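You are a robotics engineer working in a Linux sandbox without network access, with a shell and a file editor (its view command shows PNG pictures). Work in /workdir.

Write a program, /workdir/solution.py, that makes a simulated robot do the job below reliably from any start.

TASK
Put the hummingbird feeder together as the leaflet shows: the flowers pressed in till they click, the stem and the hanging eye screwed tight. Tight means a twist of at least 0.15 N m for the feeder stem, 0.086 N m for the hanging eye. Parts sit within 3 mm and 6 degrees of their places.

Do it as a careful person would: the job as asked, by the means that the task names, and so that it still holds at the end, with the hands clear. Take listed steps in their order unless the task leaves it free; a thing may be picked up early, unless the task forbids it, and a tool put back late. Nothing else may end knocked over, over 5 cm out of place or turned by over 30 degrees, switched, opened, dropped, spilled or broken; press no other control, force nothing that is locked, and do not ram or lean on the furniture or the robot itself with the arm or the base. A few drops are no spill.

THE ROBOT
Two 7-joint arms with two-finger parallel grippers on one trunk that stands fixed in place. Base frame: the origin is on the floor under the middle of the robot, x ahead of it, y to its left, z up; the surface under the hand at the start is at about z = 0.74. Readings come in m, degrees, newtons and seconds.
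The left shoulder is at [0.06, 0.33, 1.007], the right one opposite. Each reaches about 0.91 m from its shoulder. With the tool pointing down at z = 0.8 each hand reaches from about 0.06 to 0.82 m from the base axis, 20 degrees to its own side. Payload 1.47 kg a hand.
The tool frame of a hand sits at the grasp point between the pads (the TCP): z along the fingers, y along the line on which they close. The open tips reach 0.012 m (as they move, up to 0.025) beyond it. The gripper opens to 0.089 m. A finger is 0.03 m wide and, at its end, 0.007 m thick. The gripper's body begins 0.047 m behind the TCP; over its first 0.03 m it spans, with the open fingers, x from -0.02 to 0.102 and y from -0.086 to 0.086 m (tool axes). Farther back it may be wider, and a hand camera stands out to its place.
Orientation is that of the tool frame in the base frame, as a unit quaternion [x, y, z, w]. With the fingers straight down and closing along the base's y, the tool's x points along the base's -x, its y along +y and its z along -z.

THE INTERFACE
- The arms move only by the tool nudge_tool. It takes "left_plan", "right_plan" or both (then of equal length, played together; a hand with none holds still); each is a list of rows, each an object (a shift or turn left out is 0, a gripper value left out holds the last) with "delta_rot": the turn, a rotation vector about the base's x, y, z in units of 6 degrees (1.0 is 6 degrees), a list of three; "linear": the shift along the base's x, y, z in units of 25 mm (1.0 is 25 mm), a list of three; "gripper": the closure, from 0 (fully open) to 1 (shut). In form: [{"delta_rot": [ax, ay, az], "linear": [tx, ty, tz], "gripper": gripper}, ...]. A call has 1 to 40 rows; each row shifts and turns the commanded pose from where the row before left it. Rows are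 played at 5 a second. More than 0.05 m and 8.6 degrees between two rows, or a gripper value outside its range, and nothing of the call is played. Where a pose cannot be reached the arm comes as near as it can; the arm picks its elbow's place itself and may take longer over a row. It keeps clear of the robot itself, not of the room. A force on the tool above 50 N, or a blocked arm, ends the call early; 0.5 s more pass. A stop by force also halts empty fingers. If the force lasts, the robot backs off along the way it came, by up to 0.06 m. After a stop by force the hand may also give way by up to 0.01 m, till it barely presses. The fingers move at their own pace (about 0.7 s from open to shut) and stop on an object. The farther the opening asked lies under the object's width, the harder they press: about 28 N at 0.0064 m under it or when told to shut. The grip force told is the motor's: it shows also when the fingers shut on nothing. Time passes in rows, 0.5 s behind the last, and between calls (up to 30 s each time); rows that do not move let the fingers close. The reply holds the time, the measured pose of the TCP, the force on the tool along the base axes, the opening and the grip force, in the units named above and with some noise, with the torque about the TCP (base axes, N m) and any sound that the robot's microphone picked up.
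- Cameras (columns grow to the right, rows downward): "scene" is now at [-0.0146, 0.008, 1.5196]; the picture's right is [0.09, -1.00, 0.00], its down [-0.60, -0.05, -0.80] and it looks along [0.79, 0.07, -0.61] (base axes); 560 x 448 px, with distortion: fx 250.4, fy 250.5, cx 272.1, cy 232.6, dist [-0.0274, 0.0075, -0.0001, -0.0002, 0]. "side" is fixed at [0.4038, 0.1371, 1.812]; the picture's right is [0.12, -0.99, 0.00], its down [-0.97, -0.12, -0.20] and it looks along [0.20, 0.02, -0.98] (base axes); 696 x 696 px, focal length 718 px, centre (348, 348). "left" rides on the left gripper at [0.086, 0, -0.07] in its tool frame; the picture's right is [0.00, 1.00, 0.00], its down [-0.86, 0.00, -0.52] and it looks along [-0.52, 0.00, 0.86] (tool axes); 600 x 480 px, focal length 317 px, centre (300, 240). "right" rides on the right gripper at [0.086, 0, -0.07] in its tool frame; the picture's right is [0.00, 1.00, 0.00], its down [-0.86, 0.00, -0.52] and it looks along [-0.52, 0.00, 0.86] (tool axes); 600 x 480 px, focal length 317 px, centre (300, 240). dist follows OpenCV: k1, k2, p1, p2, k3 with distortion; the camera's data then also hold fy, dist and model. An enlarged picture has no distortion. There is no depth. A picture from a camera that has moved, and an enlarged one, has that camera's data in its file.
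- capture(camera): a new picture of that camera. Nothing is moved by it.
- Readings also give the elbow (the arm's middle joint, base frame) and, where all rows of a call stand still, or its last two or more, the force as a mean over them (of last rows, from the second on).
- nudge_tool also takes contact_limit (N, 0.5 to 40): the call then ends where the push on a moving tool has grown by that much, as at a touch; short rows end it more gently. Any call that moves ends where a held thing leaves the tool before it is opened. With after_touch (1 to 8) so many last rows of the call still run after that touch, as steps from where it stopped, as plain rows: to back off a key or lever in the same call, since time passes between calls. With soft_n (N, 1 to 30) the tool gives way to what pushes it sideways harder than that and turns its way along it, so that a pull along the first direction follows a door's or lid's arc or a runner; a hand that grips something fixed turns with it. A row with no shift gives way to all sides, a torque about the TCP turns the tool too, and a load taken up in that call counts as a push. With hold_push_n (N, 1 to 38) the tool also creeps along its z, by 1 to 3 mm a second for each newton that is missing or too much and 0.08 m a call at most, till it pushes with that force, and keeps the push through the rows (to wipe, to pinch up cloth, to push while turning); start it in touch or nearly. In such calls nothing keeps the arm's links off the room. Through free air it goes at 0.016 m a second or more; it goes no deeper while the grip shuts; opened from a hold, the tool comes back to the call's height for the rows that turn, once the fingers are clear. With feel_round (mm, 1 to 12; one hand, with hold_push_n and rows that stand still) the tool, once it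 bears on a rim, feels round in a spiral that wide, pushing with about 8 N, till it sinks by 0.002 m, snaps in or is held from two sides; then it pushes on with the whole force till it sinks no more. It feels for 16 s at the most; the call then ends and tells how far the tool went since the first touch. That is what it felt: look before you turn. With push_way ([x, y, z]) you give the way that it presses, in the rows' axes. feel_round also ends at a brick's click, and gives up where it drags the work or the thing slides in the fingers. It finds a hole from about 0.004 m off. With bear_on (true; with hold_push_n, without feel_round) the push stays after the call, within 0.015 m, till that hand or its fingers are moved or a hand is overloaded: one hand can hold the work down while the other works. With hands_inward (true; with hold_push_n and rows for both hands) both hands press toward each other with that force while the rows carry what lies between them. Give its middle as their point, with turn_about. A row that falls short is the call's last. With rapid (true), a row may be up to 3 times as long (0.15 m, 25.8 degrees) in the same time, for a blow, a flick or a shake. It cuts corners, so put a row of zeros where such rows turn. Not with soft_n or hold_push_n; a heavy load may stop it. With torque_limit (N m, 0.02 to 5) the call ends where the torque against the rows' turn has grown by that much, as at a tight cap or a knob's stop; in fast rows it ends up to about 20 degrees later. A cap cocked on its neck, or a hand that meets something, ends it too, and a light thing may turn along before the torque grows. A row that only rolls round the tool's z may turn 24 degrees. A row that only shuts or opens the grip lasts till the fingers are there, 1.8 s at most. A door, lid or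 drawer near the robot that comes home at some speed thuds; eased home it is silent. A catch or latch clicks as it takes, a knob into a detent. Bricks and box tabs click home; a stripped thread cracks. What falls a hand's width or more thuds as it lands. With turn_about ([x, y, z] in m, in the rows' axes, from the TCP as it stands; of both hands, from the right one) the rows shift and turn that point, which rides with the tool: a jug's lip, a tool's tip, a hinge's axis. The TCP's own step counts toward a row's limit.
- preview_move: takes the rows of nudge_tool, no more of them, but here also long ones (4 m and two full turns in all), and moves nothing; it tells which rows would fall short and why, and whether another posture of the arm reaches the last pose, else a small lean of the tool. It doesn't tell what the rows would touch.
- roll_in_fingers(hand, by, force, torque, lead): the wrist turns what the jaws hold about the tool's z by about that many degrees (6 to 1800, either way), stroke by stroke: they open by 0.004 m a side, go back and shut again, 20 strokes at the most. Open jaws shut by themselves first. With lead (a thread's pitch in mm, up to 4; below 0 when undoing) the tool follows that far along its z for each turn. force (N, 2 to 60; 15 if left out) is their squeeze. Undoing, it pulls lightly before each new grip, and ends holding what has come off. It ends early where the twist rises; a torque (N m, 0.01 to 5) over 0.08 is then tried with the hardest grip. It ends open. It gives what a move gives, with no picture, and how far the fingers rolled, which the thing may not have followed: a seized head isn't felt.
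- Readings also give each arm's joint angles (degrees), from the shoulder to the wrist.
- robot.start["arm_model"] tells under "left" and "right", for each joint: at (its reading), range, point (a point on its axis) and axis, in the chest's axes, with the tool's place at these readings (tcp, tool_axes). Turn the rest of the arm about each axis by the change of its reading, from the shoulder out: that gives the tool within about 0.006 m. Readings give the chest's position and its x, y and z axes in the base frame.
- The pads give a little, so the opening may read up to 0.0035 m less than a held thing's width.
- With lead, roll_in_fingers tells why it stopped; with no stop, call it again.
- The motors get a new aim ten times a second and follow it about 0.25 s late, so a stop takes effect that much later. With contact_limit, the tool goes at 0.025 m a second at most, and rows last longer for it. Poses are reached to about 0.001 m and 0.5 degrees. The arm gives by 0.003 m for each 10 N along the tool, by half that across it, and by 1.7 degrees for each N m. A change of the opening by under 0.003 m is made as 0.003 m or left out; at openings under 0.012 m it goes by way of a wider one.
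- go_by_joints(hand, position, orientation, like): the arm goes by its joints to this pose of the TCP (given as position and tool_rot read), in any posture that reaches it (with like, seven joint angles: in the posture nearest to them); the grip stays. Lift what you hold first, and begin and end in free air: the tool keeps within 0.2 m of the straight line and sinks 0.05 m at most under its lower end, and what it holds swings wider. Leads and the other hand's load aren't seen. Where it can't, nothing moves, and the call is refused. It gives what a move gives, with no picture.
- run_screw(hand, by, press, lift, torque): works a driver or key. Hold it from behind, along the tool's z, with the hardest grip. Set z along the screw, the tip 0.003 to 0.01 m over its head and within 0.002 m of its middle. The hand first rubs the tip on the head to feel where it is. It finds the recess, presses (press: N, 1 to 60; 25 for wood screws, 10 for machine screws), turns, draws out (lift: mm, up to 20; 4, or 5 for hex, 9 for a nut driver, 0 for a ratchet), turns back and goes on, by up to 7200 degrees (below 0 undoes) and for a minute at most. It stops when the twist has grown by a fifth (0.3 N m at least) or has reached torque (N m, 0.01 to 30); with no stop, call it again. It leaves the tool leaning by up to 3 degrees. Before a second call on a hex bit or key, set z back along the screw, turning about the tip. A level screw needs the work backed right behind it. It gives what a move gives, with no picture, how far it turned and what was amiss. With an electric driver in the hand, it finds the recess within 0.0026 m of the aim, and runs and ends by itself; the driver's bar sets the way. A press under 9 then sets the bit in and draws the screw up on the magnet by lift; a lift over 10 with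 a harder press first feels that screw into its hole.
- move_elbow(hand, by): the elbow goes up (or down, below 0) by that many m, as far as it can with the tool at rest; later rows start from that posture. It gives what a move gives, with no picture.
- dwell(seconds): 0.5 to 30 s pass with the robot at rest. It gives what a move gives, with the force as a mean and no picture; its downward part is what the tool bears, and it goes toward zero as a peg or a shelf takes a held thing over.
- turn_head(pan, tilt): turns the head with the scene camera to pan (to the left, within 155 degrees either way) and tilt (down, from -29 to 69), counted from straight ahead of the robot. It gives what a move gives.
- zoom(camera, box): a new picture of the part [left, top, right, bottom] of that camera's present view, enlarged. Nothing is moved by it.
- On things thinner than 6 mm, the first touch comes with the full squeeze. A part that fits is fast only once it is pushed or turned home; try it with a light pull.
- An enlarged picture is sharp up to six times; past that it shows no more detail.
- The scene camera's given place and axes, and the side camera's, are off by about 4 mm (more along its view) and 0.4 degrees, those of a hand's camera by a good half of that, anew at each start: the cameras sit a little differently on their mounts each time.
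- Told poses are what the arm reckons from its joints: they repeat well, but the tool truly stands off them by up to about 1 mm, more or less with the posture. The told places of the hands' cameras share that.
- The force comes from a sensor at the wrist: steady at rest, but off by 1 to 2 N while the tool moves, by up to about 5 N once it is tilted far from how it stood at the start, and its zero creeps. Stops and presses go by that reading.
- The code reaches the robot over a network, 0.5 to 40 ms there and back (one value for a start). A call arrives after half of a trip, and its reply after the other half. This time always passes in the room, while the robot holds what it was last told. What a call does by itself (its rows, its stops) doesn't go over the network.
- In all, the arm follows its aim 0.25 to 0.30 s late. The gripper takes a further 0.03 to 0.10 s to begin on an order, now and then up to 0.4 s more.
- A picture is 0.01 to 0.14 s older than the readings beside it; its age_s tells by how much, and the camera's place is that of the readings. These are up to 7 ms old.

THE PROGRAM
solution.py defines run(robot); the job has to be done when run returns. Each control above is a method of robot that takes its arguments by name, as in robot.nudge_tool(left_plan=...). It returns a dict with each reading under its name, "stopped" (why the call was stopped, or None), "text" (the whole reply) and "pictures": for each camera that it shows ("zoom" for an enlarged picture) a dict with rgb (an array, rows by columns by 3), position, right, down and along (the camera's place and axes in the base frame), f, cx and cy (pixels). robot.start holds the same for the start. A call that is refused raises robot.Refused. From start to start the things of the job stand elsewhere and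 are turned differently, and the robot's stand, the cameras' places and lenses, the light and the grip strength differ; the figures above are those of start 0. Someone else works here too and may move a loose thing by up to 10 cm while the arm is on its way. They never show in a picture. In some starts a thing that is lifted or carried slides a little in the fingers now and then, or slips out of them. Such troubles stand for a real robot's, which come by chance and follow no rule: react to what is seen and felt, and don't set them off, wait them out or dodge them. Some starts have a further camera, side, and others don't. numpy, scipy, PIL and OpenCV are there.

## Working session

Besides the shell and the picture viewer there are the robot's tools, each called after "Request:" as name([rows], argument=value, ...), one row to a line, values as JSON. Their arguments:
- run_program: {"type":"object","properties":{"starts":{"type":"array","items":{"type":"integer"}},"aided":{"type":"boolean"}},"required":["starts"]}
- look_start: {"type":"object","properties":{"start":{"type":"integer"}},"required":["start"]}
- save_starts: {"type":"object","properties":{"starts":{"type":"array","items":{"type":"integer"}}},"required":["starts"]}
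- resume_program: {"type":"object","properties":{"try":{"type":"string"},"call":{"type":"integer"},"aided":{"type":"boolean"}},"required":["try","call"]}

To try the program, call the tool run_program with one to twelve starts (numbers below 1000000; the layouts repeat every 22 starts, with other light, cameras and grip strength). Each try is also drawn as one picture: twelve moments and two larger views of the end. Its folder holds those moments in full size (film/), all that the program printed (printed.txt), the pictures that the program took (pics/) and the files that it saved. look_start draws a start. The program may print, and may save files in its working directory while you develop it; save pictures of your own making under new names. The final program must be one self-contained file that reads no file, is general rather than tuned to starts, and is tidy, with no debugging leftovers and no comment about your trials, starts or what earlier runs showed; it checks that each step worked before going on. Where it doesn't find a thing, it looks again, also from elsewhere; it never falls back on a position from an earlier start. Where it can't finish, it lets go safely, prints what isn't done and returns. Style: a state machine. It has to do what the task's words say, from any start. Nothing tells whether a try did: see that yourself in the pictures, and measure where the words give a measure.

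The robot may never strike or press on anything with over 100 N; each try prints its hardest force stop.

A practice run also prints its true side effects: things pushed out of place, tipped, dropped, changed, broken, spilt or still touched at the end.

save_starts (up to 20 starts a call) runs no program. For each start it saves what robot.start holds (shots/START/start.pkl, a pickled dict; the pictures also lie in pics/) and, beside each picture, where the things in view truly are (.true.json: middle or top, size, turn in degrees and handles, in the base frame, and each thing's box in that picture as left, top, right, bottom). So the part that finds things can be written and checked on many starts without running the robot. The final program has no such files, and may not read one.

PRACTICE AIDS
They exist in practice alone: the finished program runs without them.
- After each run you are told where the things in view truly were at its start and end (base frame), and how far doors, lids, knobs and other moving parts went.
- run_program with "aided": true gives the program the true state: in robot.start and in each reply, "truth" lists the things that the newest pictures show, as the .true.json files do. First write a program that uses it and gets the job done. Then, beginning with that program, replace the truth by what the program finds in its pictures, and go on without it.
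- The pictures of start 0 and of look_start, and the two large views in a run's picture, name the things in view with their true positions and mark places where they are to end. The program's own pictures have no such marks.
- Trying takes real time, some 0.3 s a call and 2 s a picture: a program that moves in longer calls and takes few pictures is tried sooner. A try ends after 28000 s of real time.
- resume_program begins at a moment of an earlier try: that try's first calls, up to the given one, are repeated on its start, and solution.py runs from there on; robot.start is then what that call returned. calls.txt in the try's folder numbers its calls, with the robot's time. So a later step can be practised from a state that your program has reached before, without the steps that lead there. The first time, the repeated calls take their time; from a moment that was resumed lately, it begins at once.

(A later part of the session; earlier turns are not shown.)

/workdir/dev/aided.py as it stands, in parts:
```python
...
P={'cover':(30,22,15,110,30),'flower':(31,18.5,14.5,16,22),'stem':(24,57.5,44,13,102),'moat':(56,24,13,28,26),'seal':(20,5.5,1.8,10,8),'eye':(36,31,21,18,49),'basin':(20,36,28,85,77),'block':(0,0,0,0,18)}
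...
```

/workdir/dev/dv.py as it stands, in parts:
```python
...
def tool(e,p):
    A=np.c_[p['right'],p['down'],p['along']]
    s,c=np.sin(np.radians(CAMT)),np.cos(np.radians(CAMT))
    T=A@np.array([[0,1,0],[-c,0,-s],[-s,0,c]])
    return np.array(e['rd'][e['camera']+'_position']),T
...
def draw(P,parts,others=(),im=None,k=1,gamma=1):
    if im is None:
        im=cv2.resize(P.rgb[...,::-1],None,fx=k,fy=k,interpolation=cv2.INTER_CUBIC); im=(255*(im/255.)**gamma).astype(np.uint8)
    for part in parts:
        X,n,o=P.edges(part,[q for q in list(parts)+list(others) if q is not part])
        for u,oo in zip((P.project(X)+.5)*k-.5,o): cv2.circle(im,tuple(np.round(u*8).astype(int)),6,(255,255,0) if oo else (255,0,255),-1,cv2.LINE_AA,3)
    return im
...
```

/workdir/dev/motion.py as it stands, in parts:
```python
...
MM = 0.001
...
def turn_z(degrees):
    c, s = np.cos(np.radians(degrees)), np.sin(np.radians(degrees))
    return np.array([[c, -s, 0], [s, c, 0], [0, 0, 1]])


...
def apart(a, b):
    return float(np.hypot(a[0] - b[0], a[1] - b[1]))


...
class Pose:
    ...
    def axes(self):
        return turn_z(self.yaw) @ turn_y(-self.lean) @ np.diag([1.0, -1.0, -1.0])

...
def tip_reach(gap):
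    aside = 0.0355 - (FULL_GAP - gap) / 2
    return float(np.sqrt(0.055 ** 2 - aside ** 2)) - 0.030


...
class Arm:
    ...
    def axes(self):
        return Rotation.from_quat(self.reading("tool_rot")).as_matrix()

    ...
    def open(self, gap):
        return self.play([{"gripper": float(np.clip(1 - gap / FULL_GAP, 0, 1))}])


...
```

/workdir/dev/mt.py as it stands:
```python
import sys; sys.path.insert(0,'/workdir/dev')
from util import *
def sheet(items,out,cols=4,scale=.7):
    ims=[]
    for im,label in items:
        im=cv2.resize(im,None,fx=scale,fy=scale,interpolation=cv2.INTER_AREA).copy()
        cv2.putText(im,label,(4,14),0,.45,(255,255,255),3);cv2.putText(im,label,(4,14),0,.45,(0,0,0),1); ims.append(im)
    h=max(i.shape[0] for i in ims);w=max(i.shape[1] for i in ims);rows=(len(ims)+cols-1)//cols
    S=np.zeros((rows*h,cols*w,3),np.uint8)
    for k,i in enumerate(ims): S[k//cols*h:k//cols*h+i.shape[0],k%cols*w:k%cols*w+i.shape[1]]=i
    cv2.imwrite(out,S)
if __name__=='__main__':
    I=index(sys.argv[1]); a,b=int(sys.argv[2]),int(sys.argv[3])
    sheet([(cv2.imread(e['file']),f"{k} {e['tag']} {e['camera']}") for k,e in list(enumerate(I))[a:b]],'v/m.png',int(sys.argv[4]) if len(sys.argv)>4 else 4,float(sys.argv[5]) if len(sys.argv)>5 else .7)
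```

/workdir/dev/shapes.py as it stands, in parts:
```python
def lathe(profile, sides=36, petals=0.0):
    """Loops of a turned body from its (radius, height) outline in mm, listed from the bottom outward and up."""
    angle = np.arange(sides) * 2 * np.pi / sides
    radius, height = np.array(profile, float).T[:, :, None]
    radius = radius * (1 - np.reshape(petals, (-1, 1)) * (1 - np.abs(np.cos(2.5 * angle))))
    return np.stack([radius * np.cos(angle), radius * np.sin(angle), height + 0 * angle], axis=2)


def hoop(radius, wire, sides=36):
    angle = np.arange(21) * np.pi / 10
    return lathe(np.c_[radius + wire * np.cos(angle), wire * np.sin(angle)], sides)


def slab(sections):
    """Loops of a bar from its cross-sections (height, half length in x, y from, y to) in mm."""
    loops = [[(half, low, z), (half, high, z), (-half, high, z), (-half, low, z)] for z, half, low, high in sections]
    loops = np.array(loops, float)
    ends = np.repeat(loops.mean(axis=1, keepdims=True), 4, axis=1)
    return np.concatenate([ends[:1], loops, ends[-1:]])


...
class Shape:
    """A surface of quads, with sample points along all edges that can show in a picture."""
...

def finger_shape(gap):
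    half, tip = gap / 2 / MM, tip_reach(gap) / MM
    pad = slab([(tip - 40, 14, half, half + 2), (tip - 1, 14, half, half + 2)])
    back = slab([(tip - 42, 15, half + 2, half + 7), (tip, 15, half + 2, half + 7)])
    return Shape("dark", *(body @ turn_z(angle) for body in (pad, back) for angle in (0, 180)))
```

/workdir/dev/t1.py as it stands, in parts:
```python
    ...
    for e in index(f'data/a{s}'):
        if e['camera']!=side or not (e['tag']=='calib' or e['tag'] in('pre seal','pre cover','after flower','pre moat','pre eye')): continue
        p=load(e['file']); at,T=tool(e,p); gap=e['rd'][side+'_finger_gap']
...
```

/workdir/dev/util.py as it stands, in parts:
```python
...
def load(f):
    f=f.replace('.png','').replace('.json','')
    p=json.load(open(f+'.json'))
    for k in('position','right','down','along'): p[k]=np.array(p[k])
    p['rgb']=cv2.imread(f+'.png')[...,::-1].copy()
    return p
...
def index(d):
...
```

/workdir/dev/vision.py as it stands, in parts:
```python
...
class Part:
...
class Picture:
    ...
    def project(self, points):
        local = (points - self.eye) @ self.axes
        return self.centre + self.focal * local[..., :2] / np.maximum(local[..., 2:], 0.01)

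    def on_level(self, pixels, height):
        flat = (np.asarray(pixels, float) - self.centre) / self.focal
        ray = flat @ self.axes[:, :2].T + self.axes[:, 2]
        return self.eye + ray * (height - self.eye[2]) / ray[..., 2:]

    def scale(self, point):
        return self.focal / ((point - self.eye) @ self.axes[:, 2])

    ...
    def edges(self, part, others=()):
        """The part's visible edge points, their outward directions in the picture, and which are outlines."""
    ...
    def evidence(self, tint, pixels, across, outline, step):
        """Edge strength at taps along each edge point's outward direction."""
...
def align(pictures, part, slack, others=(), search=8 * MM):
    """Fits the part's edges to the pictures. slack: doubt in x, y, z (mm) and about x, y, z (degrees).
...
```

View /workdir/v/m.png

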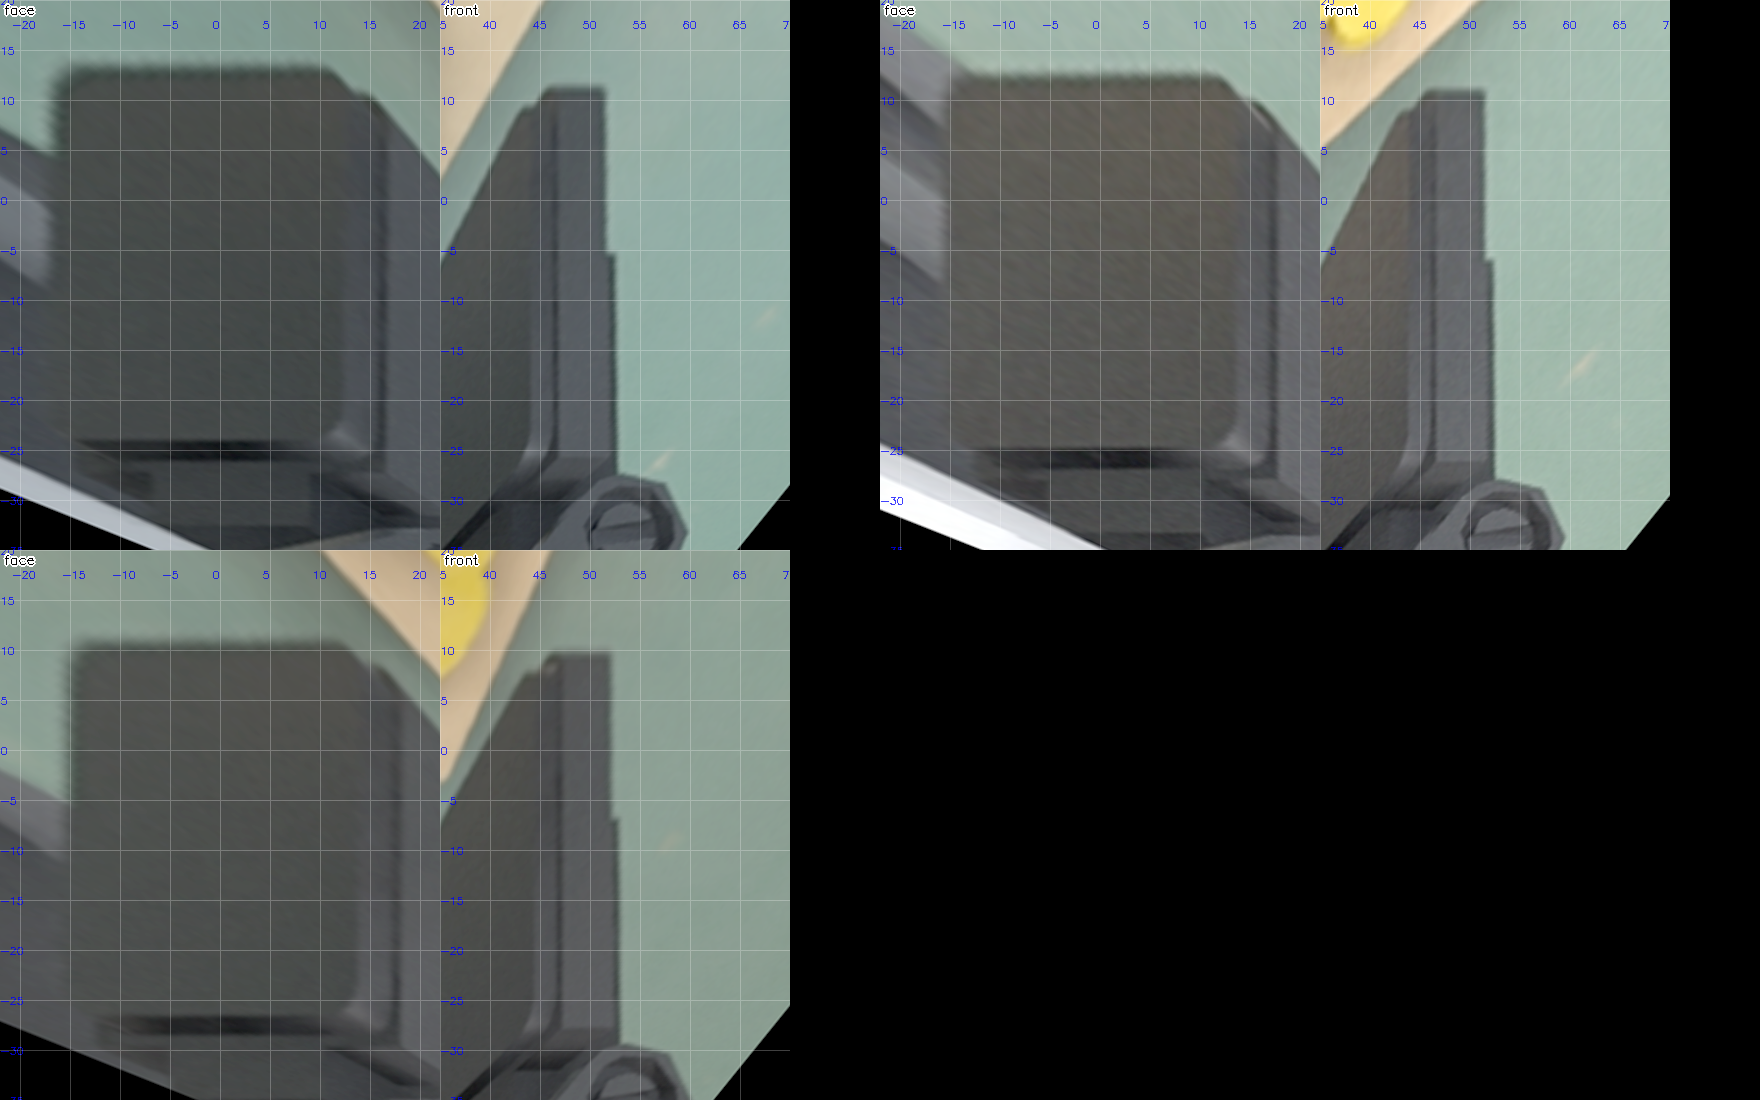

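```bash
cd /workdir; cat >> dev/dv.py <<'E'
from scipy.spatial import cKDTree
def residuals(P,part,others,span=0):
    X,n,o=P.edges(part,others); u=P.project(X); step=max(span*P.scale(part.at)/24,.5,P.focal/2000)
    S=P.evidence(part.shape.tint,u,n,o,step); pull=S**2*np.exp(-.5*(TAPS/3)**2)+1e-12
    f=pull@TAPS/pull.sum(1)
    for _ in range(2):
        pull=S**2*np.exp(-.5*((TAPS-f[:,None])/2)**2)+1e-12; f=pull@TAPS/pull.sum(1)
    w=pull.max(1)/(pull.max(1)+.01)/(1+(f/2.5)**2)**2
    return X,n,f,w,step
def tune(build,x,cases,rounds=6,sig=1.,span=0):
    "cases: dict(P,part,slack,others,arg)"
    x=np.array(x,float); x0=x.copy(); sig=np.broadcast_to(sig,x.shape)
    for it in range(rounds):
        H=np.diag(1/sig**2)*10; g=-H@(x-x0); qs=[]; cache={}
        for c in cases:
            key=c.get('arg')
            if key not in cache: cache[key]=(build(x,key),[build(x+1e-4*e,key) for e in np.eye(len(x))])
            sh,ds=cache[key]; P=c['P']
            part,q=align([P],replace(c['part'],shape=sh),c['slack'],c.get('others',()),c.get('search',.006)); c['fit']=part; c['q']=q; qs.append(q)
            X,n,f,w,step=residuals(P,part,c.get('others',()),span if it<rounds-2 else 0)
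            if len(X)<8: continue
            idx=cKDTree(sh.points).query((X-part.at)@part.axes)[1]; u=P.project(X)
            A=np.array([np.sum((P.project(X+(d.points[idx]-sh.points[idx])@part.axes.T*1e3)-u)*n,1)*10/step if len(d.points)==len(sh.points) else 0*f for d in ds]).T
            mv=[MM*a+0*X for a in np.eye(3)]+[np.radians(1)*np.cross(a,X-X.mean(0)) for a in np.eye(3)]
            B=np.array([np.sum((P.project(X+m/10)-u)*n,1)*10/step for m in mv]).T
            w=w*min(1,60/len(w))/2; sl=np.maximum(c['slack'],1e-4)
            K=np.linalg.inv((B.T*w)@B+np.diag(1/sl**2)); AB=(A.T*w)@B
            H+=(A.T*w)@A-AB@K@AB.T; g+=(A.T*w)@f-AB@K@((B.T*w)@f)
        x=x+np.linalg.solve(H,g); print(it,'q %.2f'%np.mean(qs),x)
    print('sd',np.sqrt(np.diag(np.linalg.inv(H))))
    return x
E
cat > dev/t2.py <<'E'
import sys,time; sys.path.insert(0,'dev')
from dv import *
def build(x,gap):
    a,b,w1,r1,t1,w2,r2,t2,ln=x
    half,tip=gap/2/MM+a,tip_reach(gap)/MM+b*(1-gap/.0889)
    def rounded(tip,w,r,lo,hi): return slab([(tip-ln,w-r,lo,hi),(tip-ln+.3*r,w-.3*r,lo,hi),(tip-ln+r,w,lo,hi),(tip-r,w,lo,hi),(tip-.3*r,w-.3*r,lo,hi),(tip,w-r,lo,hi)])
    pad=rounded(tip,w1,r1,half,half+t1); back=rounded(tip,w2,r2,half+t1,half+t2)
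    return Shape("dark", *(body @ turn_z(angle) for body in (pad, back) for angle in (0, 180)))
cases=[]
for s in (2,3,4,5,7,9,12,16):
    I=index(f'data/a{s}')
    for e in [e for e in I if e['tag'] in('pre seal','pre cover','pre stem','staged stem')]+[e for e in I if e['tag']=='calib'][1::4]+[e for e in I if e['tag']=='after flower'][:1]:
        p=load(e['file']); at,T=tool(e,p)
        cases.append(dict(P=Picture(p),part=Part(None,at,T),slack=[4,4,4,0,0,0],arg=e['rd'][e['camera']+'_finger_gap'],name=(s,e['camera'],e['tag'])))
x=tune(build,[0,0,14.5,3,2,15,2,7,37.5],cases,8,[.5,.01,1,1,.5,.01,1,.5,1],.002)
for c in sorted(cases,key=lambda c:c['name']): print(c['name'],-(c['fit'].at-c['part'].at)@c['part'].axes*1000,round(c['q'],2))
E
python3 dev/t2.py
```

```text
0 q 0.46 [ 0.13  0.   14.76  3.08  2.07 15.    1.29  7.19 37.5 ]
1 q 0.49 [ 0.1  -0.   14.87  3.07  2.11 15.    0.76  7.25 37.27]
2 q 0.50 [ 0.09 -0.   14.93  3.14  2.12 15.    0.51  7.28 37.22]
3 q 0.51 [ 0.1   0.   14.95  3.18  2.13 15.    0.37  7.3  37.22]
4 q 0.51 [ 0.11  0.   14.96  3.2   2.13 15.    0.28  7.31 37.23]
5 q 0.52 [ 0.11  0.   14.97  3.21  2.13 15.    0.23  7.32 37.25]
6 q 0.53 [ 0.13  0.   14.96  3.16  2.13 15.    0.14  7.33 37.26]
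7 q 0.53 [ 0.14  0.   14.96  3.13  2.12 15.    0.09  7.34 37.27]
sd [0.05 0.   0.03 0.08 0.01 0.   0.09 0.03 0.07]
(2, 'left', 'after flower') [-0.32  0.93  4.59] 0.57
(2, 'left', 'calib') [-0.15  0.99  4.96] 0.45
(2, 'left', 'pre cover') [0.77 1.4  4.58] 0.54
(2, 'right', 'calib') [-0.86 -0.85  2.02] 0.5
(3, 'left', 'after flower') [ 0.06 -2.32  2.8 ] 0.5
(3, 'left', 'calib') [-0.95 -2.49  3.09] 0.46
(3, 'left', 'pre cover') [ 0.59 -1.89  1.99] 0.52
(3, 'left', 'pre seal') [ 0.58 -2.28  1.32] 0.62
(3, 'left', 'pre stem') [ 0.68 -2.1   2.08] 0.59
(3, 'left', 'pre stem') [ 0.11 -2.06  2.27] 0.49
(3, 'left', 'staged stem') [-0.02 -1.72  2.3 ] 0.57
(3, 'right', 'calib') [-0.91  2.18  4.65] 0.51
(3, 'right', 'pre seal') [0.65 2.85 3.24] 0.64
(4, 'left', 'after flower') [0.58 1.97 3.7 ] 0.48
(4, 'left', 'calib') [0.14 1.77 3.31] 0.47
(4, 'left', 'pre cover') [1.29 1.55 3.41] 0.53
(4, 'left', 'pre seal') [0.32 1.96 3.64] 0.85
(4, 'left', 'pre stem') [1.14 1.64 3.17] 0.58
(4, 'left', 'pre stem') [0.5  1.93 4.27] 0.57
(4, 'left', 'staged stem') [0.55 1.53 3.94] 0.77
(4, 'right', 'calib') [-0.2   0.43 -1.57] 0.49
(4, 'right', 'pre seal') [ 0.48  0.77 -2.04] 0.59
(5, 'left', 'after flower') [ 1.6  -0.39  0.27] 0.55
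(5, 'left', 'calib') [ 0.93 -0.33  0.21] 0.45
(5, 'left', 'pre cover') [ 1.87 -0.73 -0.04] 0.54
(5, 'right', 'calib') [1.31 1.94 0.33] 0.48
(7, 'left', 'after flower') [-2.09  2.11  0.54] 0.55
(7, 'left', 'calib') [-2.86  2.1   1.4 ] 0.55
(7, 'left', 'pre cover') [-2.61  2.92  0.9 ] 0.5
(7, 'left', 'pre seal') [-2.24  2.57  0.34] 0.66
(7, 'left', 'pre stem') [-1.48  2.57  1.51] 0.55
(7, 'left', 'pre stem') [-1.86  2.93 -0.39] 0.69
(7, 'left', 'staged stem') [-2.16  2.88  1.5 ] 0.41
(7, 'right', 'calib') [-1.81  0.58 -1.28] 0.27
(7, 'right', 'pre seal') [-0.29  0.65 -4.37] 0.69
(7, 'right', 'pre seal') [-0.33  0.7  -4.63] 0.66
(9, 'left', 'after flower') [ 1.7  -0.85 -0.87] 0.53
(9, 'left', 'calib') [ 0.76 -1.26 -0.18] 0.48
(9, 'left', 'pre cover') [ 1.79 -0.86 -0.4 ] 0.52
(9, 'right', 'calib') [-0.71  0.38  2.56] 0.48
(12, 'left', 'after flower') [ 1.23 -1.93 -3.83] 0.54
(12, 'left', 'calib') [ 1.13 -1.51 -2.1 ] 0.25
(12, 'left', 'pre cover') [ 2.37 -1.87 -4.54] 0.55
(12, 'right', 'calib') [-0.62 -0.95  1.57] 0.32
(16, 'left', 'after flower') [-3.15  0.19  1.4 ] 0.52
(16, 'left', 'calib') [-3.04 -0.35  1.42] 0.45
(16, 'left', 'pre cover') [-3.27 -0.46  0.9 ] 0.55
(16, 'right', 'calib') [-1.04 -1.07  1.19] 0.45
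```

```bash
cd /workdir; python3 - <<'E'
s=open('dev/shapes.py').read()
i=s.index('def finger_shape')
s=s[:i]+'''def finger_shape(gap):
    half, tip = gap / 2 / MM + 0.15, tip_reach(gap) / MM
    corners = ((37.3, 11.9), (36.4, 14.1), (34.2, 15), (3.1, 15), (0.9, 14.1), (0, 11.9))
    pad = slab([(tip - back, width, half, half + 2.1) for back, width in corners])
    plate = slab([(tip - back, 15, half + 2.1, half + 7.3) for back in (37.3, 0)])
    return Shape("dark", *(body @ turn_z(angle) for body in (pad, plate) for angle in (0, 180)))


'''
open('dev/shapes.py','w').write(s)
E
cat > dev/parts0.py <<'E'
def b_cover(x,_=None):
    R,zb,z1,r1,hub,hz,bore,ring,wire,rz,hole,hr=x
    disc=lathe([(0,zb),(R,zb),(R,z1),(r1,12),(hub,12),(hub,hz),(bore,hz),(bore,12),(0,12)],60)
    holes=[lathe([(hole+1,12),(hole,12),(hole,8)],18)+turn_z(60*k)@[hr,0,0] for k in range(6)]
    return Shape('red',disc,hoop(ring,wire,60)+[0,0,rz],*holes,spacing=4)
def b_moat(x,_=None):
    r0,r1,r2,tube,tz,bore,h=x
    return Shape('red',lathe([(0,0),(r0,0),(r1,h),(r2,h),(r0-2.5,2.5),(tube,2.5),(tube,tz),(bore,tz),(bore,2),(0,2)]),spacing=3)
def b_seal(x,_=None):
    r,h,c,bore,ci=x
    return Shape('dark',lathe([(bore,0),(r-c,0),(r,c),(r,h-c),(r-c,h),(bore+ci,h),(bore,h-ci),(bore,0)]))
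def b_stem(x,_=None):
    r0,z0,sh,z1,z2,fl,z3,z4,rod,z5=x
    return Shape('gold',lathe([(0,0),(r0,0),(r0,z0),(sh,z1),(sh,z2),(fl,z3),(fl,z4),(rod,z4),(rod,z5-1),(rod-.7,z5),(0,z5)]))
def b_eye(x,_=None):
    r0,z0,r1,z1,R,w,zc=x
    return Shape('gold',lathe([(0,0),(r0,0),(r0,z0),(r1,z1),(0,z1)]),hoop(R,w)@np.array([[1,0,0],[0,0,1],[0,-1,0.]])+[0,0,zc])
def b_flower(x,_=None):
    r0,z0,p0,r1,z1,p1,r2,z2,p2,dot,zd=x
    return Shape('gold',lathe([(0,0),(3,0),(4.6,4),(4.6,12),(9,12),(r0,z0),(r1,z1),(r2,z2),(dot,zd),(dot,zd-.01),(0,zd-.01)],60,[0,0,0,0,0,p0,p1,p2,0,0,0]))
def b_cone(x,_=None):
    r0,z0,r1,z1=x
    return Shape('red',lathe([(0,z0),(r0,z0),(r1,z1),(0,z1)]))
def b_post(x,_=None):
    r,c,r1,z=x
    return Shape('gold',lathe([(r,64),(r,z-c),(r1,z),(0,z)],24),spacing=.7)
B=dict(cover=(b_cover,[88,0,8,84,15,30,5,107.5,2,3,4.75,56]),moat=(b_moat,[24,28,25.3,7.5,22,3.5,26]),seal=(b_seal,[10,8,.5,3.4,1]),
 stem=(b_stem,[13,18,7,21,53,12,56,59,2.75,102]),eye=(b_eye,[11,13,4,18,15,3,31]),flower=(b_flower,[14.5,15,.1,15,19.5,.2,14.3,22,.2,2.05,18.3]),
 cone=(b_cone,[12.5,3,9.75,42]),post=(b_post,[3.75,1.5,2.85,77]))
def offsets():
    f='data/off.pkl'
    if os.path.exists(f): return pickle.load(open(f,'rb'))
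    O={}
    for s in (2,3,4,5,7,9,12,16):
        I=index(f'data/a{s}')
        for side in('left','right'):
            o=[]
            for e in I:
                if e['camera']==side and e['tag'] in('pre seal','pre cover','pre stem','staged stem','after flower','calib'):
                    p=load(e['file']); at,T=tool(e,p); f0=Part(finger_shape(e['rd'][side+'_finger_gap']),at,T)
                    o.append((at-align([Picture(p)],f0,[4,4,4,0,0,0])[0].at)@T+[.0009*(e['tag']=='calib'),0,0])
            O[s,side]=np.median(o,0)
    pickle.dump(O,open(f,'wb')); return O
def case(s,e,kind,O=offsets()):
    p=load(e['file']); at,T=tool(e,p); P=Picture(p,T@O[s,e['camera']]); fg=Part(finger_shape(e['rd'][e['camera']+'_finger_gap']),at,T)
    name={'cone':'basin','post':'basin'}.get(kind,kind)
    ts=[t for t in e['truth'] if t['name'].endswith(name)]
    if not ts: return None
    mid=P.on_level(P.size/2,.77)
    t=min(ts,key=lambda t:apart(t['centre'],at if not e['tag'].startswith('pre') else mid))
    if t['tilt']>3: return None
    part=Part(None,np.array(t['centre'][:2]+[t['foot_top_z'][0]]),turn_z(t['yaw']))
    return dict(P=P,part=part,others=[fg],slack=[3,3,.01,0,0,3 if kind in('cover','flower','eye') else 0],name=(s,e['tag'],e['camera']))
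E
cat > dev/t3.py <<'E'
import sys,time; sys.path.insert(0,'dev')
from dv import *
exec(open('dev/parts0.py').read())
L=[]
for s,tag,kind in((4,'pre cover','cover'),(4,'pre moat','moat'),(3,'pre seal','seal'),(4,'pre stem','stem'),(7,'pre eye','eye'),(4,'pre flower','flower')):
    e=[e for e in index(f'data/a{s}') if e['tag']==tag][0]; c=case(s,e,kind); b,x=B[kind]
    f,q=align([c['P']],replace(c['part'],shape=b(x)),c['slack'],c['others']); print(kind,(f.at-c['part'].at)*1000,q)
    L.append((draw(c['P'],[f],c['others'],gamma=.7),tag))
sheet(L,'v/m.png',3,1)
E
python3 dev/t3.py
```

```text
cover [ 0.36 -0.56  0.  ] 0.18804920913884007
moat [ 0.94 -0.66 -0.  ] 0.2848101265822785
seal [ 0.47  2.67 -0.  ] 0.0891089108910891
stem [ 0.78 -1.12 -0.  ] 0.4265402843601896
eye [ 1.57 -0.09  0.  ] 0.5989304812834224
flower [ 0.63 -1.7   0.  ] 0.5802469135802469
```

View /workdir/v/m.png

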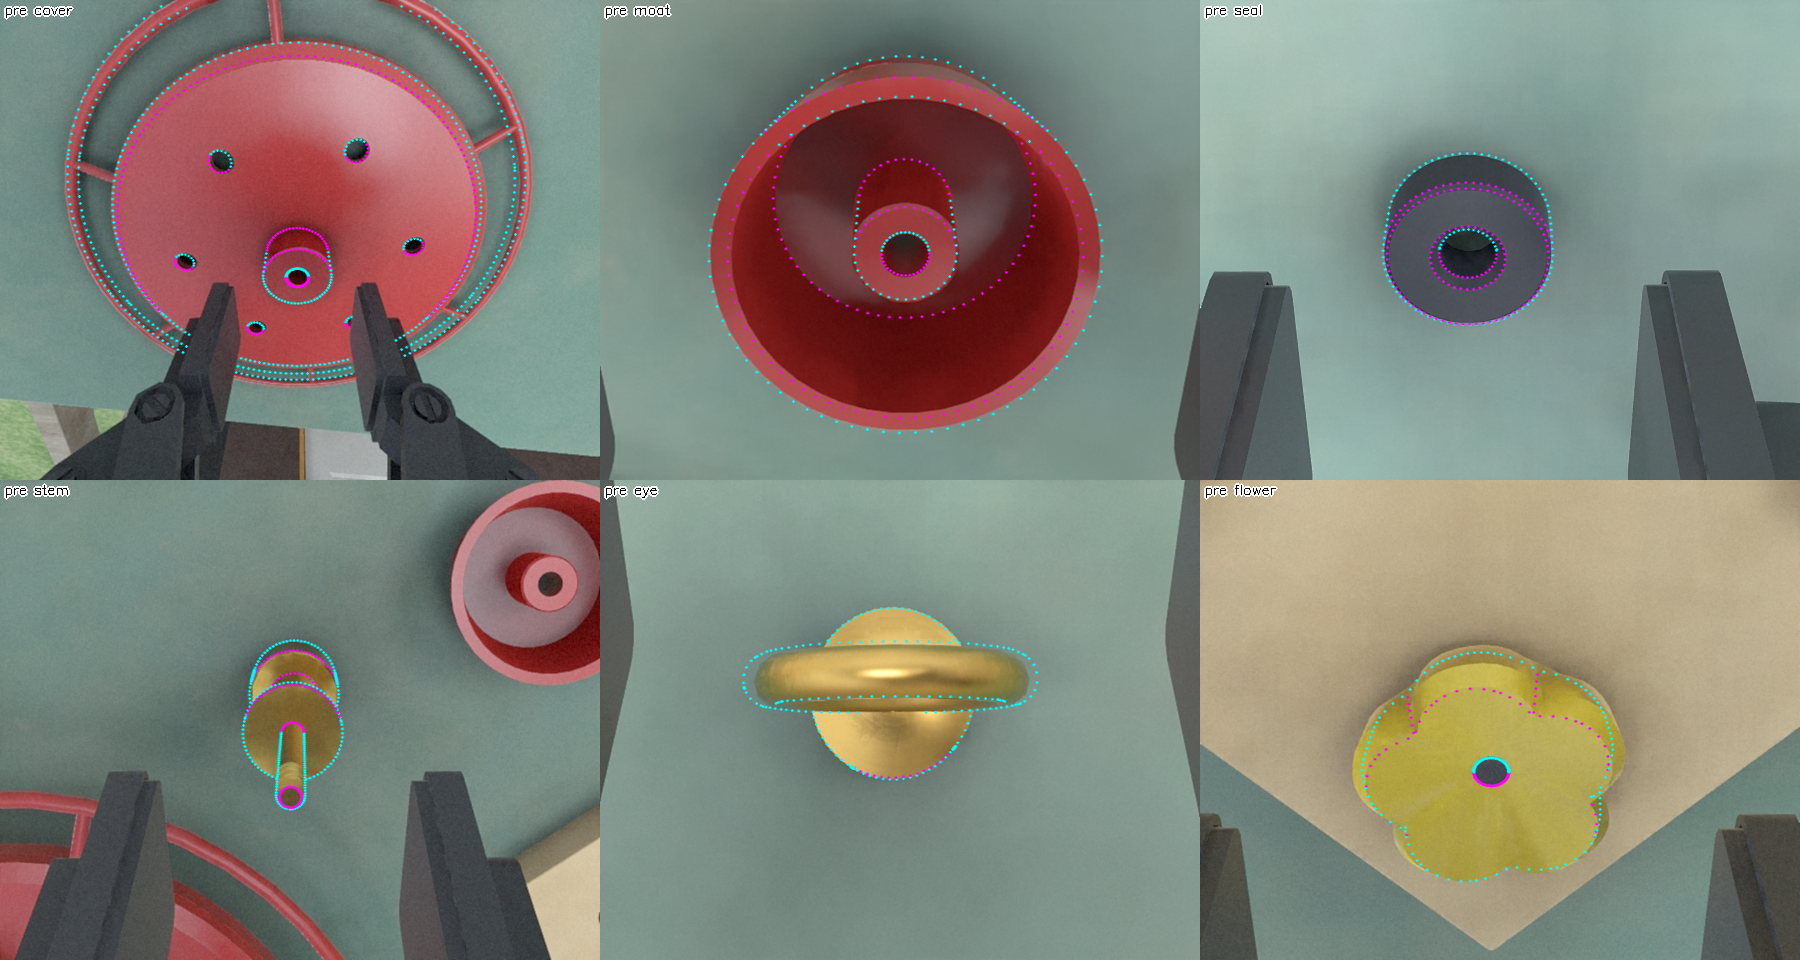

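```bash
cd /workdir; cat > dev/t4.py <<'E'
import sys,time; sys.path.insert(0,'dev')
from dv import *
exec(open('dev/parts0.py').read())
B['cover'][1][7:10]=[107.5,2.2,7]
B['flower'][1][:]=[14.5,14.5,.1,15.6,18.5,.1,14.3,22,.2,2.05,18.3]
B['eye'][1][:]=[11,13,4,18,14.3,2.8,31]
L=[]
for kind in sys.argv[1:]:
    cases=[]
    for s in (2,3,4,5,7,9,12,16):
        I=index(f'data/a{s}')
        es=[e for e in I if e['tag'] in('pre '+kind,'gripped '+kind,'staged '+kind) and e['camera']!='scene']
        if kind=='seal': es=[e for e in es if e['tag']!='gripped seal']
        if kind=='flower': es=es[:2]+es[-2:]
        if kind=='cover': es+=[e for e in I if e['tag']=='after cover']
        if kind=='post': es=[e for e in I if e['tag'] in('afterzoom cover','afterzoom flower')]
        if kind=='cone': es=[e for e in I if e['tag']=='calib']
        cases+=[c for e in es for c in [case(s,e,kind)] if c]
    for c in cases: c['slack'][2]=.7
    b,x=B[kind]; sig=np.where(np.array(x)<.3,.05,1.5)
    print(kind,len(cases)); x=tune(b,x,cases,8,sig,.0025)
    d=np.array([(c['fit'].at-c['part'].at)*1000 for c in cases]); print('mean',d.mean(0),'sd',d.std(0),'max',np.abs(d).max(0))
    for c in cases[::max(1,len(cases)//3)][:3]: L.append((draw(c['P'],[c['fit']],c['others'],gamma=.7),str(c['name'])+' %.2f'%c['q']))
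sheet(L,'v/m.png',3,1)
E
python3 dev/t4.py cover flower
```

```text
cover 24
0 q 0.47 [ 88.    -0.     8.    83.86  15.01  29.59   4.78 107.02   2.23   7.33   4.66  55.8 ]
1 q 0.50 [ 88.     0.     9.08  83.64  15.04  29.33   4.61 106.55   2.25   7.81   4.59  55.76]
2 q 0.45 [ 88.     0.    10.08  84.58  15.02  29.46   4.44 105.48   2.23   8.79   4.54  55.63]
3 q 0.70 [ 88.     0.    10.33  84.54  15.07  29.46   4.35 104.97   2.23   9.22   4.53  55.55]
4 q 0.80 [ 88.     0.    10.37  84.    15.14  29.45   4.33 104.76   2.23   9.39   4.53  55.53]
5 q 0.82 [ 88.     0.    10.35  84.    15.19  29.44   4.32 104.66   2.23   9.46   4.53  55.51]
6 q 0.82 [ 88.     0.    10.32  84.    15.22  29.43   4.31 104.6    2.23   9.48   4.52  55.5 ]
7 q 0.82 [ 88.     0.    10.3   84.    15.24  29.43   4.31 104.57   2.23   9.48   4.52  55.49]
sd [0.47 0.02 0.08 0.47 0.05 0.08 0.04 0.04 0.01 0.07 0.03 0.05]
mean [1.03 0.31 0.33] sd [0.56 0.82 0.66] max [1.89 1.62 1.33]
flower 32
0 q 0.60 [14.17 13.89  0.11 15.6  18.68  0.1  14.33 22.09  0.19  1.97 18.46]
1 q 0.73 [13.96 13.57  0.11 15.6  18.85  0.11 14.34 22.16  0.19  1.96 18.55]
2 q 0.74 [13.83 13.42  0.1  15.61 19.04  0.11 14.35 22.25  0.19  1.96 18.65]
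3 q 0.74 [13.74 13.3   0.1  15.63 19.2   0.12 14.36 22.3   0.18  1.96 18.69]
4 q 0.75 [13.68 13.2   0.1  15.66 19.34  0.12 14.37 22.31  0.18  1.96 18.7 ]
5 q 0.75 [13.66 13.12  0.1  15.71 19.47  0.13 14.38 22.3   0.18  1.96 18.68]
6 q 0.75 [13.66 13.03  0.1  15.75 19.5   0.13 14.39 22.23  0.18  1.96 18.62]
7 q 0.75 [13.67 12.99  0.1  15.79 19.58  0.14 14.39 22.2   0.18  1.96 18.6 ]
sd [0.06 0.24 0.   0.04 0.22 0.   0.03 0.21 0.   0.01 0.22]
mean [ 1.48 -0.83  0.46] sd [0.66 0.63 0.85] max [2.79 2.2  2.35]
```

View /workdir/v/m.png

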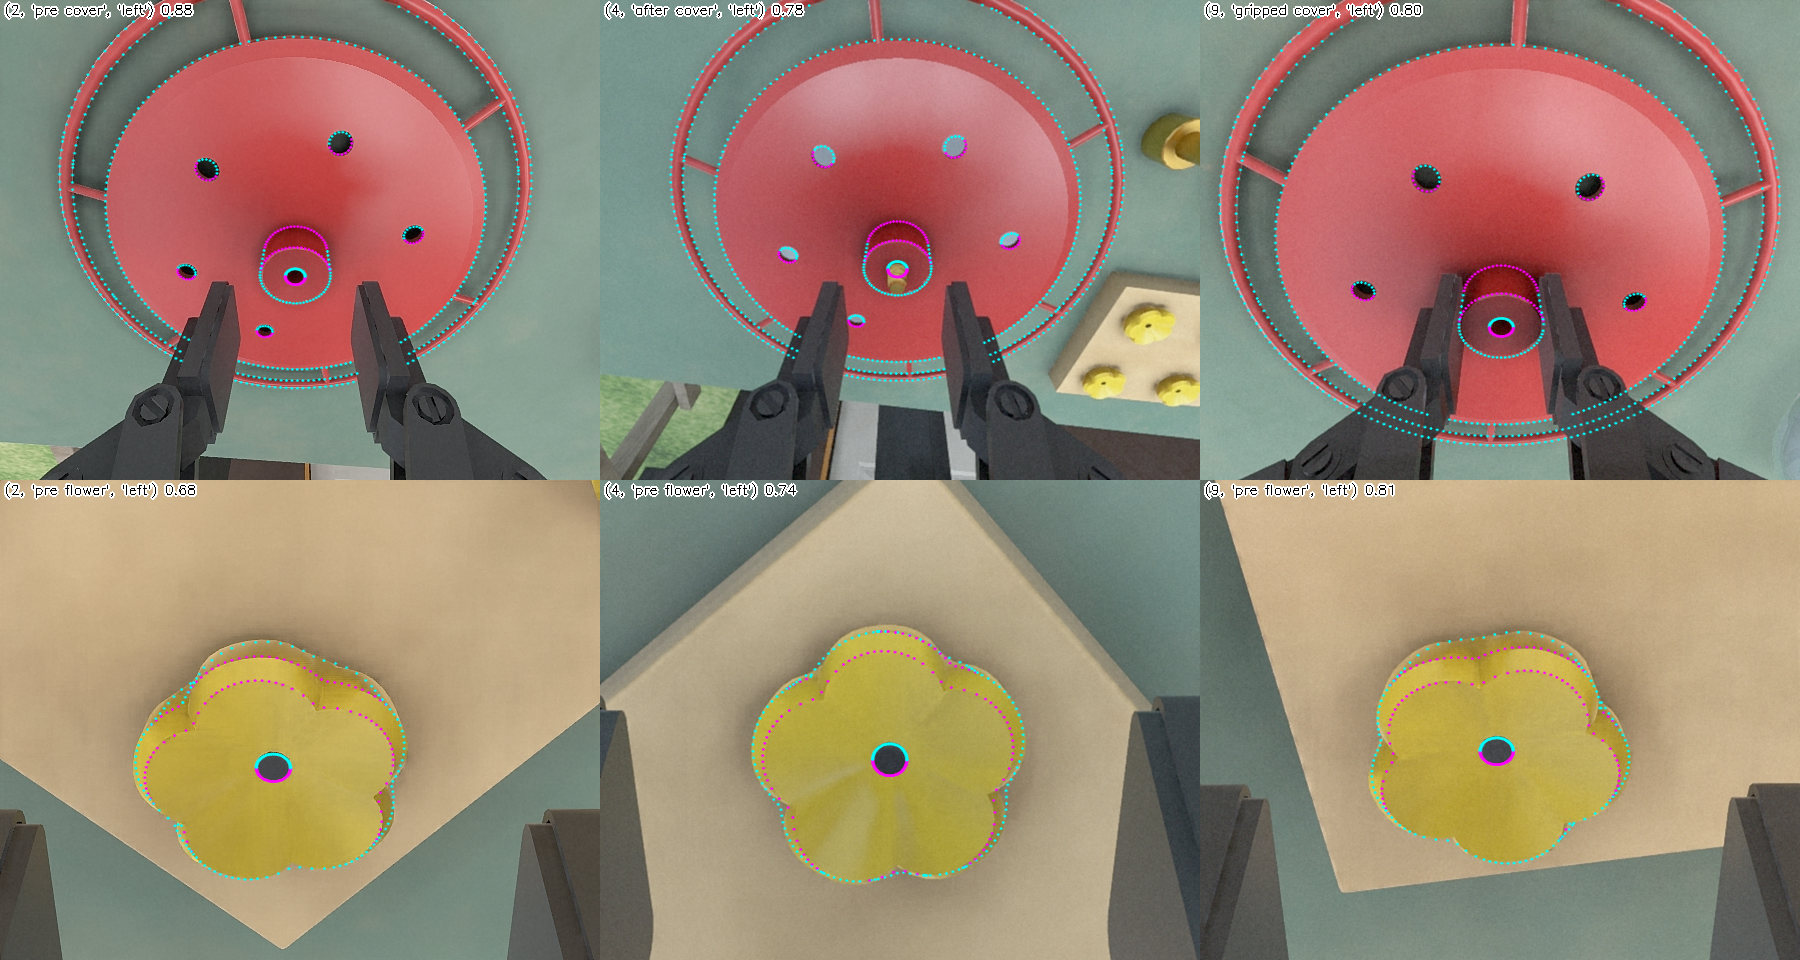

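```bash
cd /workdir; python3 dev/t4.py moat seal stem eye post cone | grep -v -E '^[0-5] '
```

```text
moat 15
6 q 0.80 [24.   28.06 24.94  7.97 22.49  3.49 25.5 ]
7 q 0.80 [24.   28.06 24.93  7.99 22.47  3.49 25.49]
sd [0.47 0.02 0.02 0.02 0.06 0.01 0.05]
mean [ 0.35  0.17 -0.96] sd [0.44 0.65 0.4 ] max [1.28 1.2  1.96]
seal 10Traceback (most recent call last):
  File "/workdir/dev/t4.py", line 21, in <module>
    print(kind,len(cases)); x=tune(b,x,cases,8,sig,.0025)
                              ~~~~^^^^^^^^^^^^^^^^^^^^^^^
  File "/workdir/dev/dv.py", line 47, in tune
    X,n,f,w,step=residuals(P,part,c.get('others',()),span if it<rounds-2 else 0)
                 ~~~~~~~~~^^^^^^^^^^^^^^^^^^^^^^^^^^^^^^^^^^^^^^^^^^^^^^^^^^^^^^
  File "/workdir/dev/dv.py", line 31, in residuals
    S=P.evidence(part.shape.tint,u,n,o,step); pull=S**2*np.exp(-.5*(TAPS/3)**2)+1e-12
  File "dev/vision.py", line 79, in evidence
    own, shade = (gaussian_filter1d(cv2.remap(self.tints[name], taps, None, cv2.INTER_LINEAR,
    ^^^^^^^^^^
  File "dev/vision.py", line 79, in <genexpr>
    own, shade = (gaussian_filter1d(cv2.remap(self.tints[name], taps, None, cv2.INTER_LINEAR,
                                    ~~~~~~~~~^^^^^^^^^^^^^^^^^^^^^^^^^^^^^^^^^^^^^^^^^^^^^^^^
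                                              borderMode=cv2.BORDER_REPLICATE), 1.2, order=1) * 3
                                              ^^^^^^^^^^^^^^^^^^^^^^^^^^^^^^^^
cv2.error: OpenCV(4.12.0) /io/opencv/modules/imgproc/src/imgwarp.cpp:1703: error: (-215:Assertion failed) !_map1.empty() in function 'remap'
```

View /workdir/v/m.png

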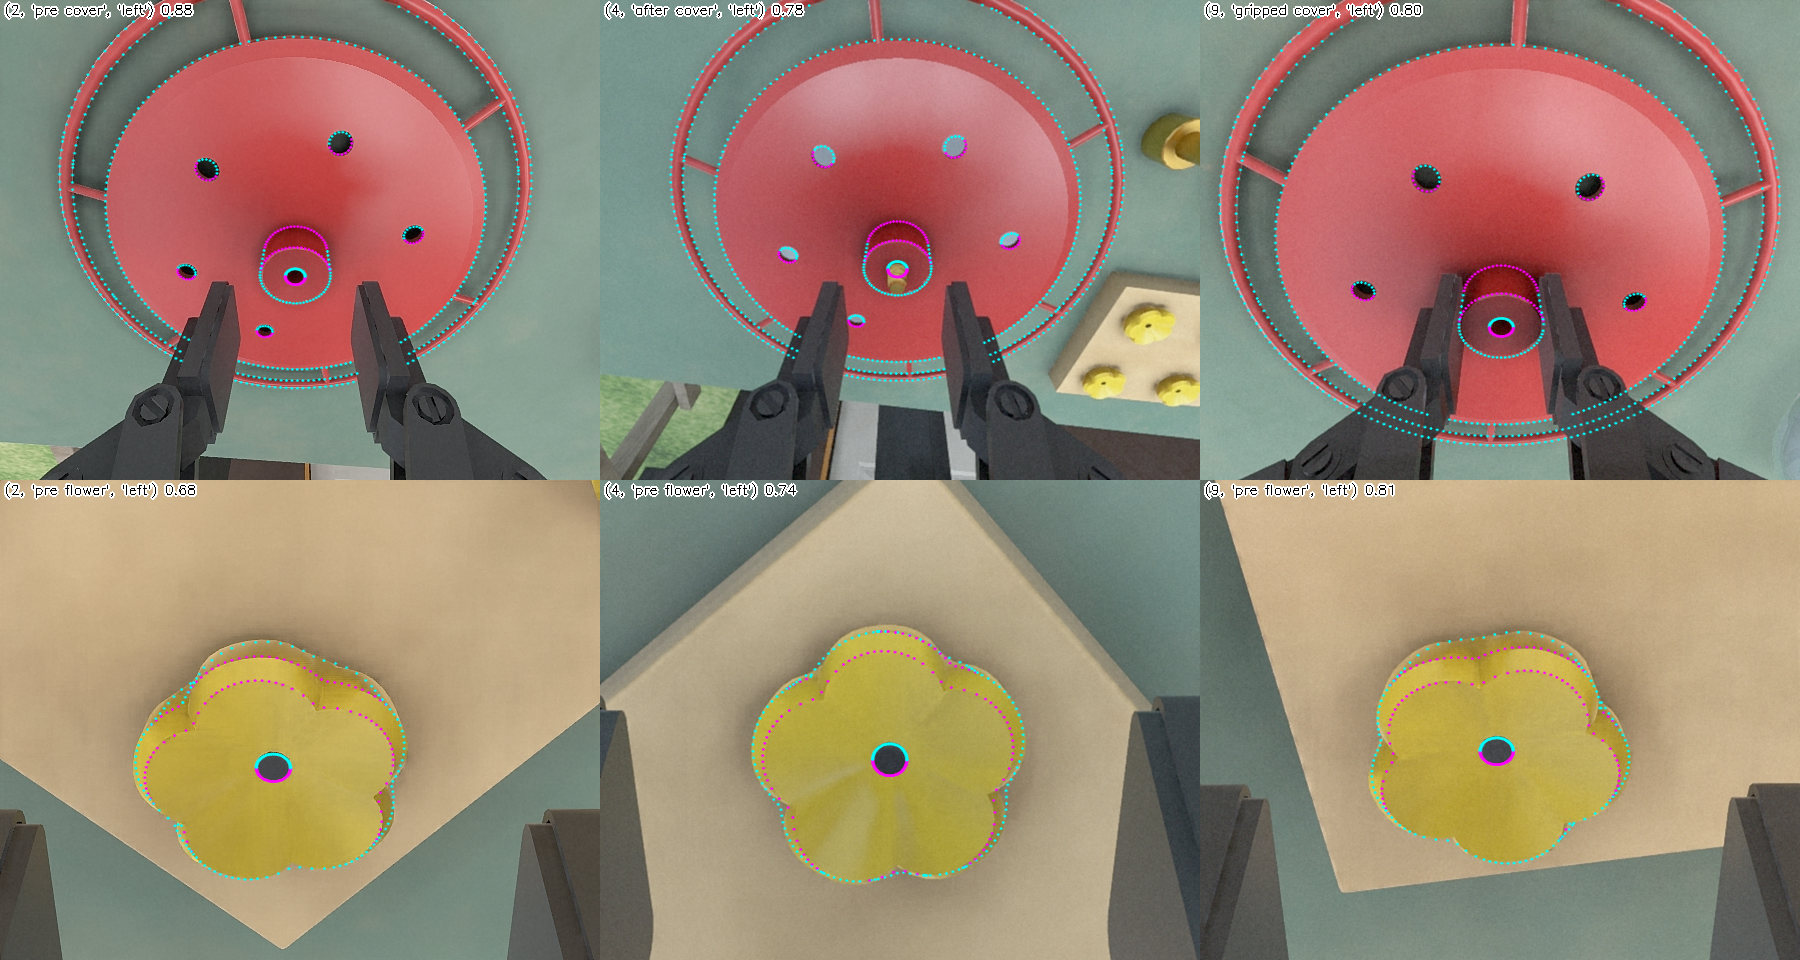

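```bash
cd /workdir; sed -i 's|tip_reach(gap) / MM$|tip_reach(gap) / MM - 1.3|' dev/shapes.py; grep -n "tip_reach" dev/shapes.py; rm data/off.pkl
sed -i "s/^    part=Part(None,np.array(t\['centre'\]\[:2\]+\[t\['foot_top_z'\]\[0\]\]),turn_z(t\['yaw'\]))/&\n    if not np.all(np.abs(P.project(part.at+UP*(.07 if kind=='post' else .01))-P.size\/2)<P.size\/2): return None/" dev/parts0.py
python3 - <<'E'
s=open('/workdir/dev/t4.py').read()
s=s.replace("B['cover'][1][7:10]=[107.5,2.2,7]","B['cover'][1][:]=[88,0,10,83,15,30,4.4,105.5,2.25,9.5,4.55,56]").replace("[14.5,14.5,.1,15.6,18.5,.1,14.3,22,.2,2.05,18.3]","[13.9,13,.1,15.8,19.3,.14,14.5,22,.18,2,18.4]")
open('/workdir/dev/t4.py','w').write(s)
E
python3 dev/t4.py cover flower moat | grep -v -E '^[0-6] '; python3 dev/t4.py seal stem eye post cone | grep -v -E '^[0-6] '; python3 -c "
import cv2; im=cv2.imread('v/m.png'); cv2.imwrite('v/m.png',cv2.resize(im,None,fx=.75,fy=.75,interpolation=cv2.INTER_AREA))"
```

```text
52:    half, tip = gap / 2 / MM + 0.15, tip_reach(gap) / MM - 1.3
cover 24
7 q 0.82 [ 88.     0.    10.52  83.    15.    29.55   4.32 104.52   2.23   9.75   4.55  55.54]
sd [0.47 0.02 0.08 0.47 0.47 0.09 0.04 0.04 0.01 0.07 0.03 0.05]
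mean [0.99 0.31 1.31] sd [0.61 0.83 0.81] max [1.91 1.62 2.38]
flower 32
7 q 0.81 [13.74 12.61  0.09 16.15 19.78  0.17 14.5  21.98  0.17  1.98 18.38]
sd [0.06 0.24 0.   0.04 0.22 0.   0.03 0.21 0.   0.01 0.22]
mean [ 0.8  -0.26  0.78] sd [0.64 0.56 0.7 ] max [2.08 1.54 1.77]
moat 15
7 q 0.80 [24.   28.07 24.94  7.98 22.51  3.49 25.53]
sd [0.47 0.02 0.02 0.02 0.06 0.01 0.06]
mean [0.12 0.09 0.18] sd [0.44 0.61 0.42] max [1.03 0.93 0.89]
seal 9
7 q 0.80 [9.98 6.84 0.02 3.66 0.67]
sd [0.02 0.05 0.02 0.02 0.03]
mean [0.12 0.22 0.7 ] sd [0.36 0.8  0.25] max [0.88 1.84 1.07]
stem 15
7 q 0.64 [ 12.59  18.     6.8   20.63  53.    11.95  56.81  59.12   2.71 102.3 ]
sd [0.03 0.47 0.06 0.4  0.47 0.02 0.15 0.11 0.01 0.12]
mean [-0.24 -0.02 -0.16] sd [0.48 0.53 0.47] max [1.27 0.85 0.98]
eye 15
7 q 0.82 [11.16 12.86  4.   18.   14.13  2.82 30.23]
sd [0.02 0.05 0.47 0.47 0.02 0.01 0.06]
mean [-0.31  0.08 -0.8 ] sd [0.58 0.77 0.64] max [1.52 1.79 2.54]
post 11
7 q 0.94 [ 4.07  2.68  3.05 77.08]
sd [0.02 0.06 0.02 0.44]
mean [0.56 0.26 0.45] sd [0.66 0.7  0.47] max [1.7  1.29 1.23]
cone 22Traceback (most recent call last):
  File "/workdir/dev/t4.py", line 21, in <module>
    print(kind,len(cases)); x=tune(b,x,cases,8,sig,.0025)
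                              ~~~~^^^^^^^^^^^^^^^^^^^^^^^
  File "/workdir/dev/dv.py", line 47, in tune
    X,n,f,w,step=residuals(P,part,c.get('others',()),span if it<rounds-2 else 0)
                 ~~~~~~~~~^^^^^^^^^^^^^^^^^^^^^^^^^^^^^^^^^^^^^^^^^^^^^^^^^^^^^^
  File "/workdir/dev/dv.py", line 31, in residuals
    S=P.evidence(part.shape.tint,u,n,o,step); pull=S**2*np.exp(-.5*(TAPS/3)**2)+1e-12
  File "dev/vision.py", line 79, in evidence
    own, shade = (gaussian_filter1d(cv2.remap(self.tints[name], taps, None, cv2.INTER_LINEAR,
    ^^^^^^^^^^
  File "dev/vision.py", line 79, in <genexpr>
    own, shade = (gaussian_filter1d(cv2.remap(self.tints[name], taps, None, cv2.INTER_LINEAR,
                                    ~~~~~~~~~^^^^^^^^^^^^^^^^^^^^^^^^^^^^^^^^^^^^^^^^^^^^^^^^
                                              borderMode=cv2.BORDER_REPLICATE), 1.2, order=1) * 3
                                              ^^^^^^^^^^^^^^^^^^^^^^^^^^^^^^^^
cv2.error: OpenCV(4.12.0) /io/opencv/modules/imgproc/src/imgwarp.cpp:1703: error: (-215:Assertion failed) !_map1.empty() in function 'remap'
```

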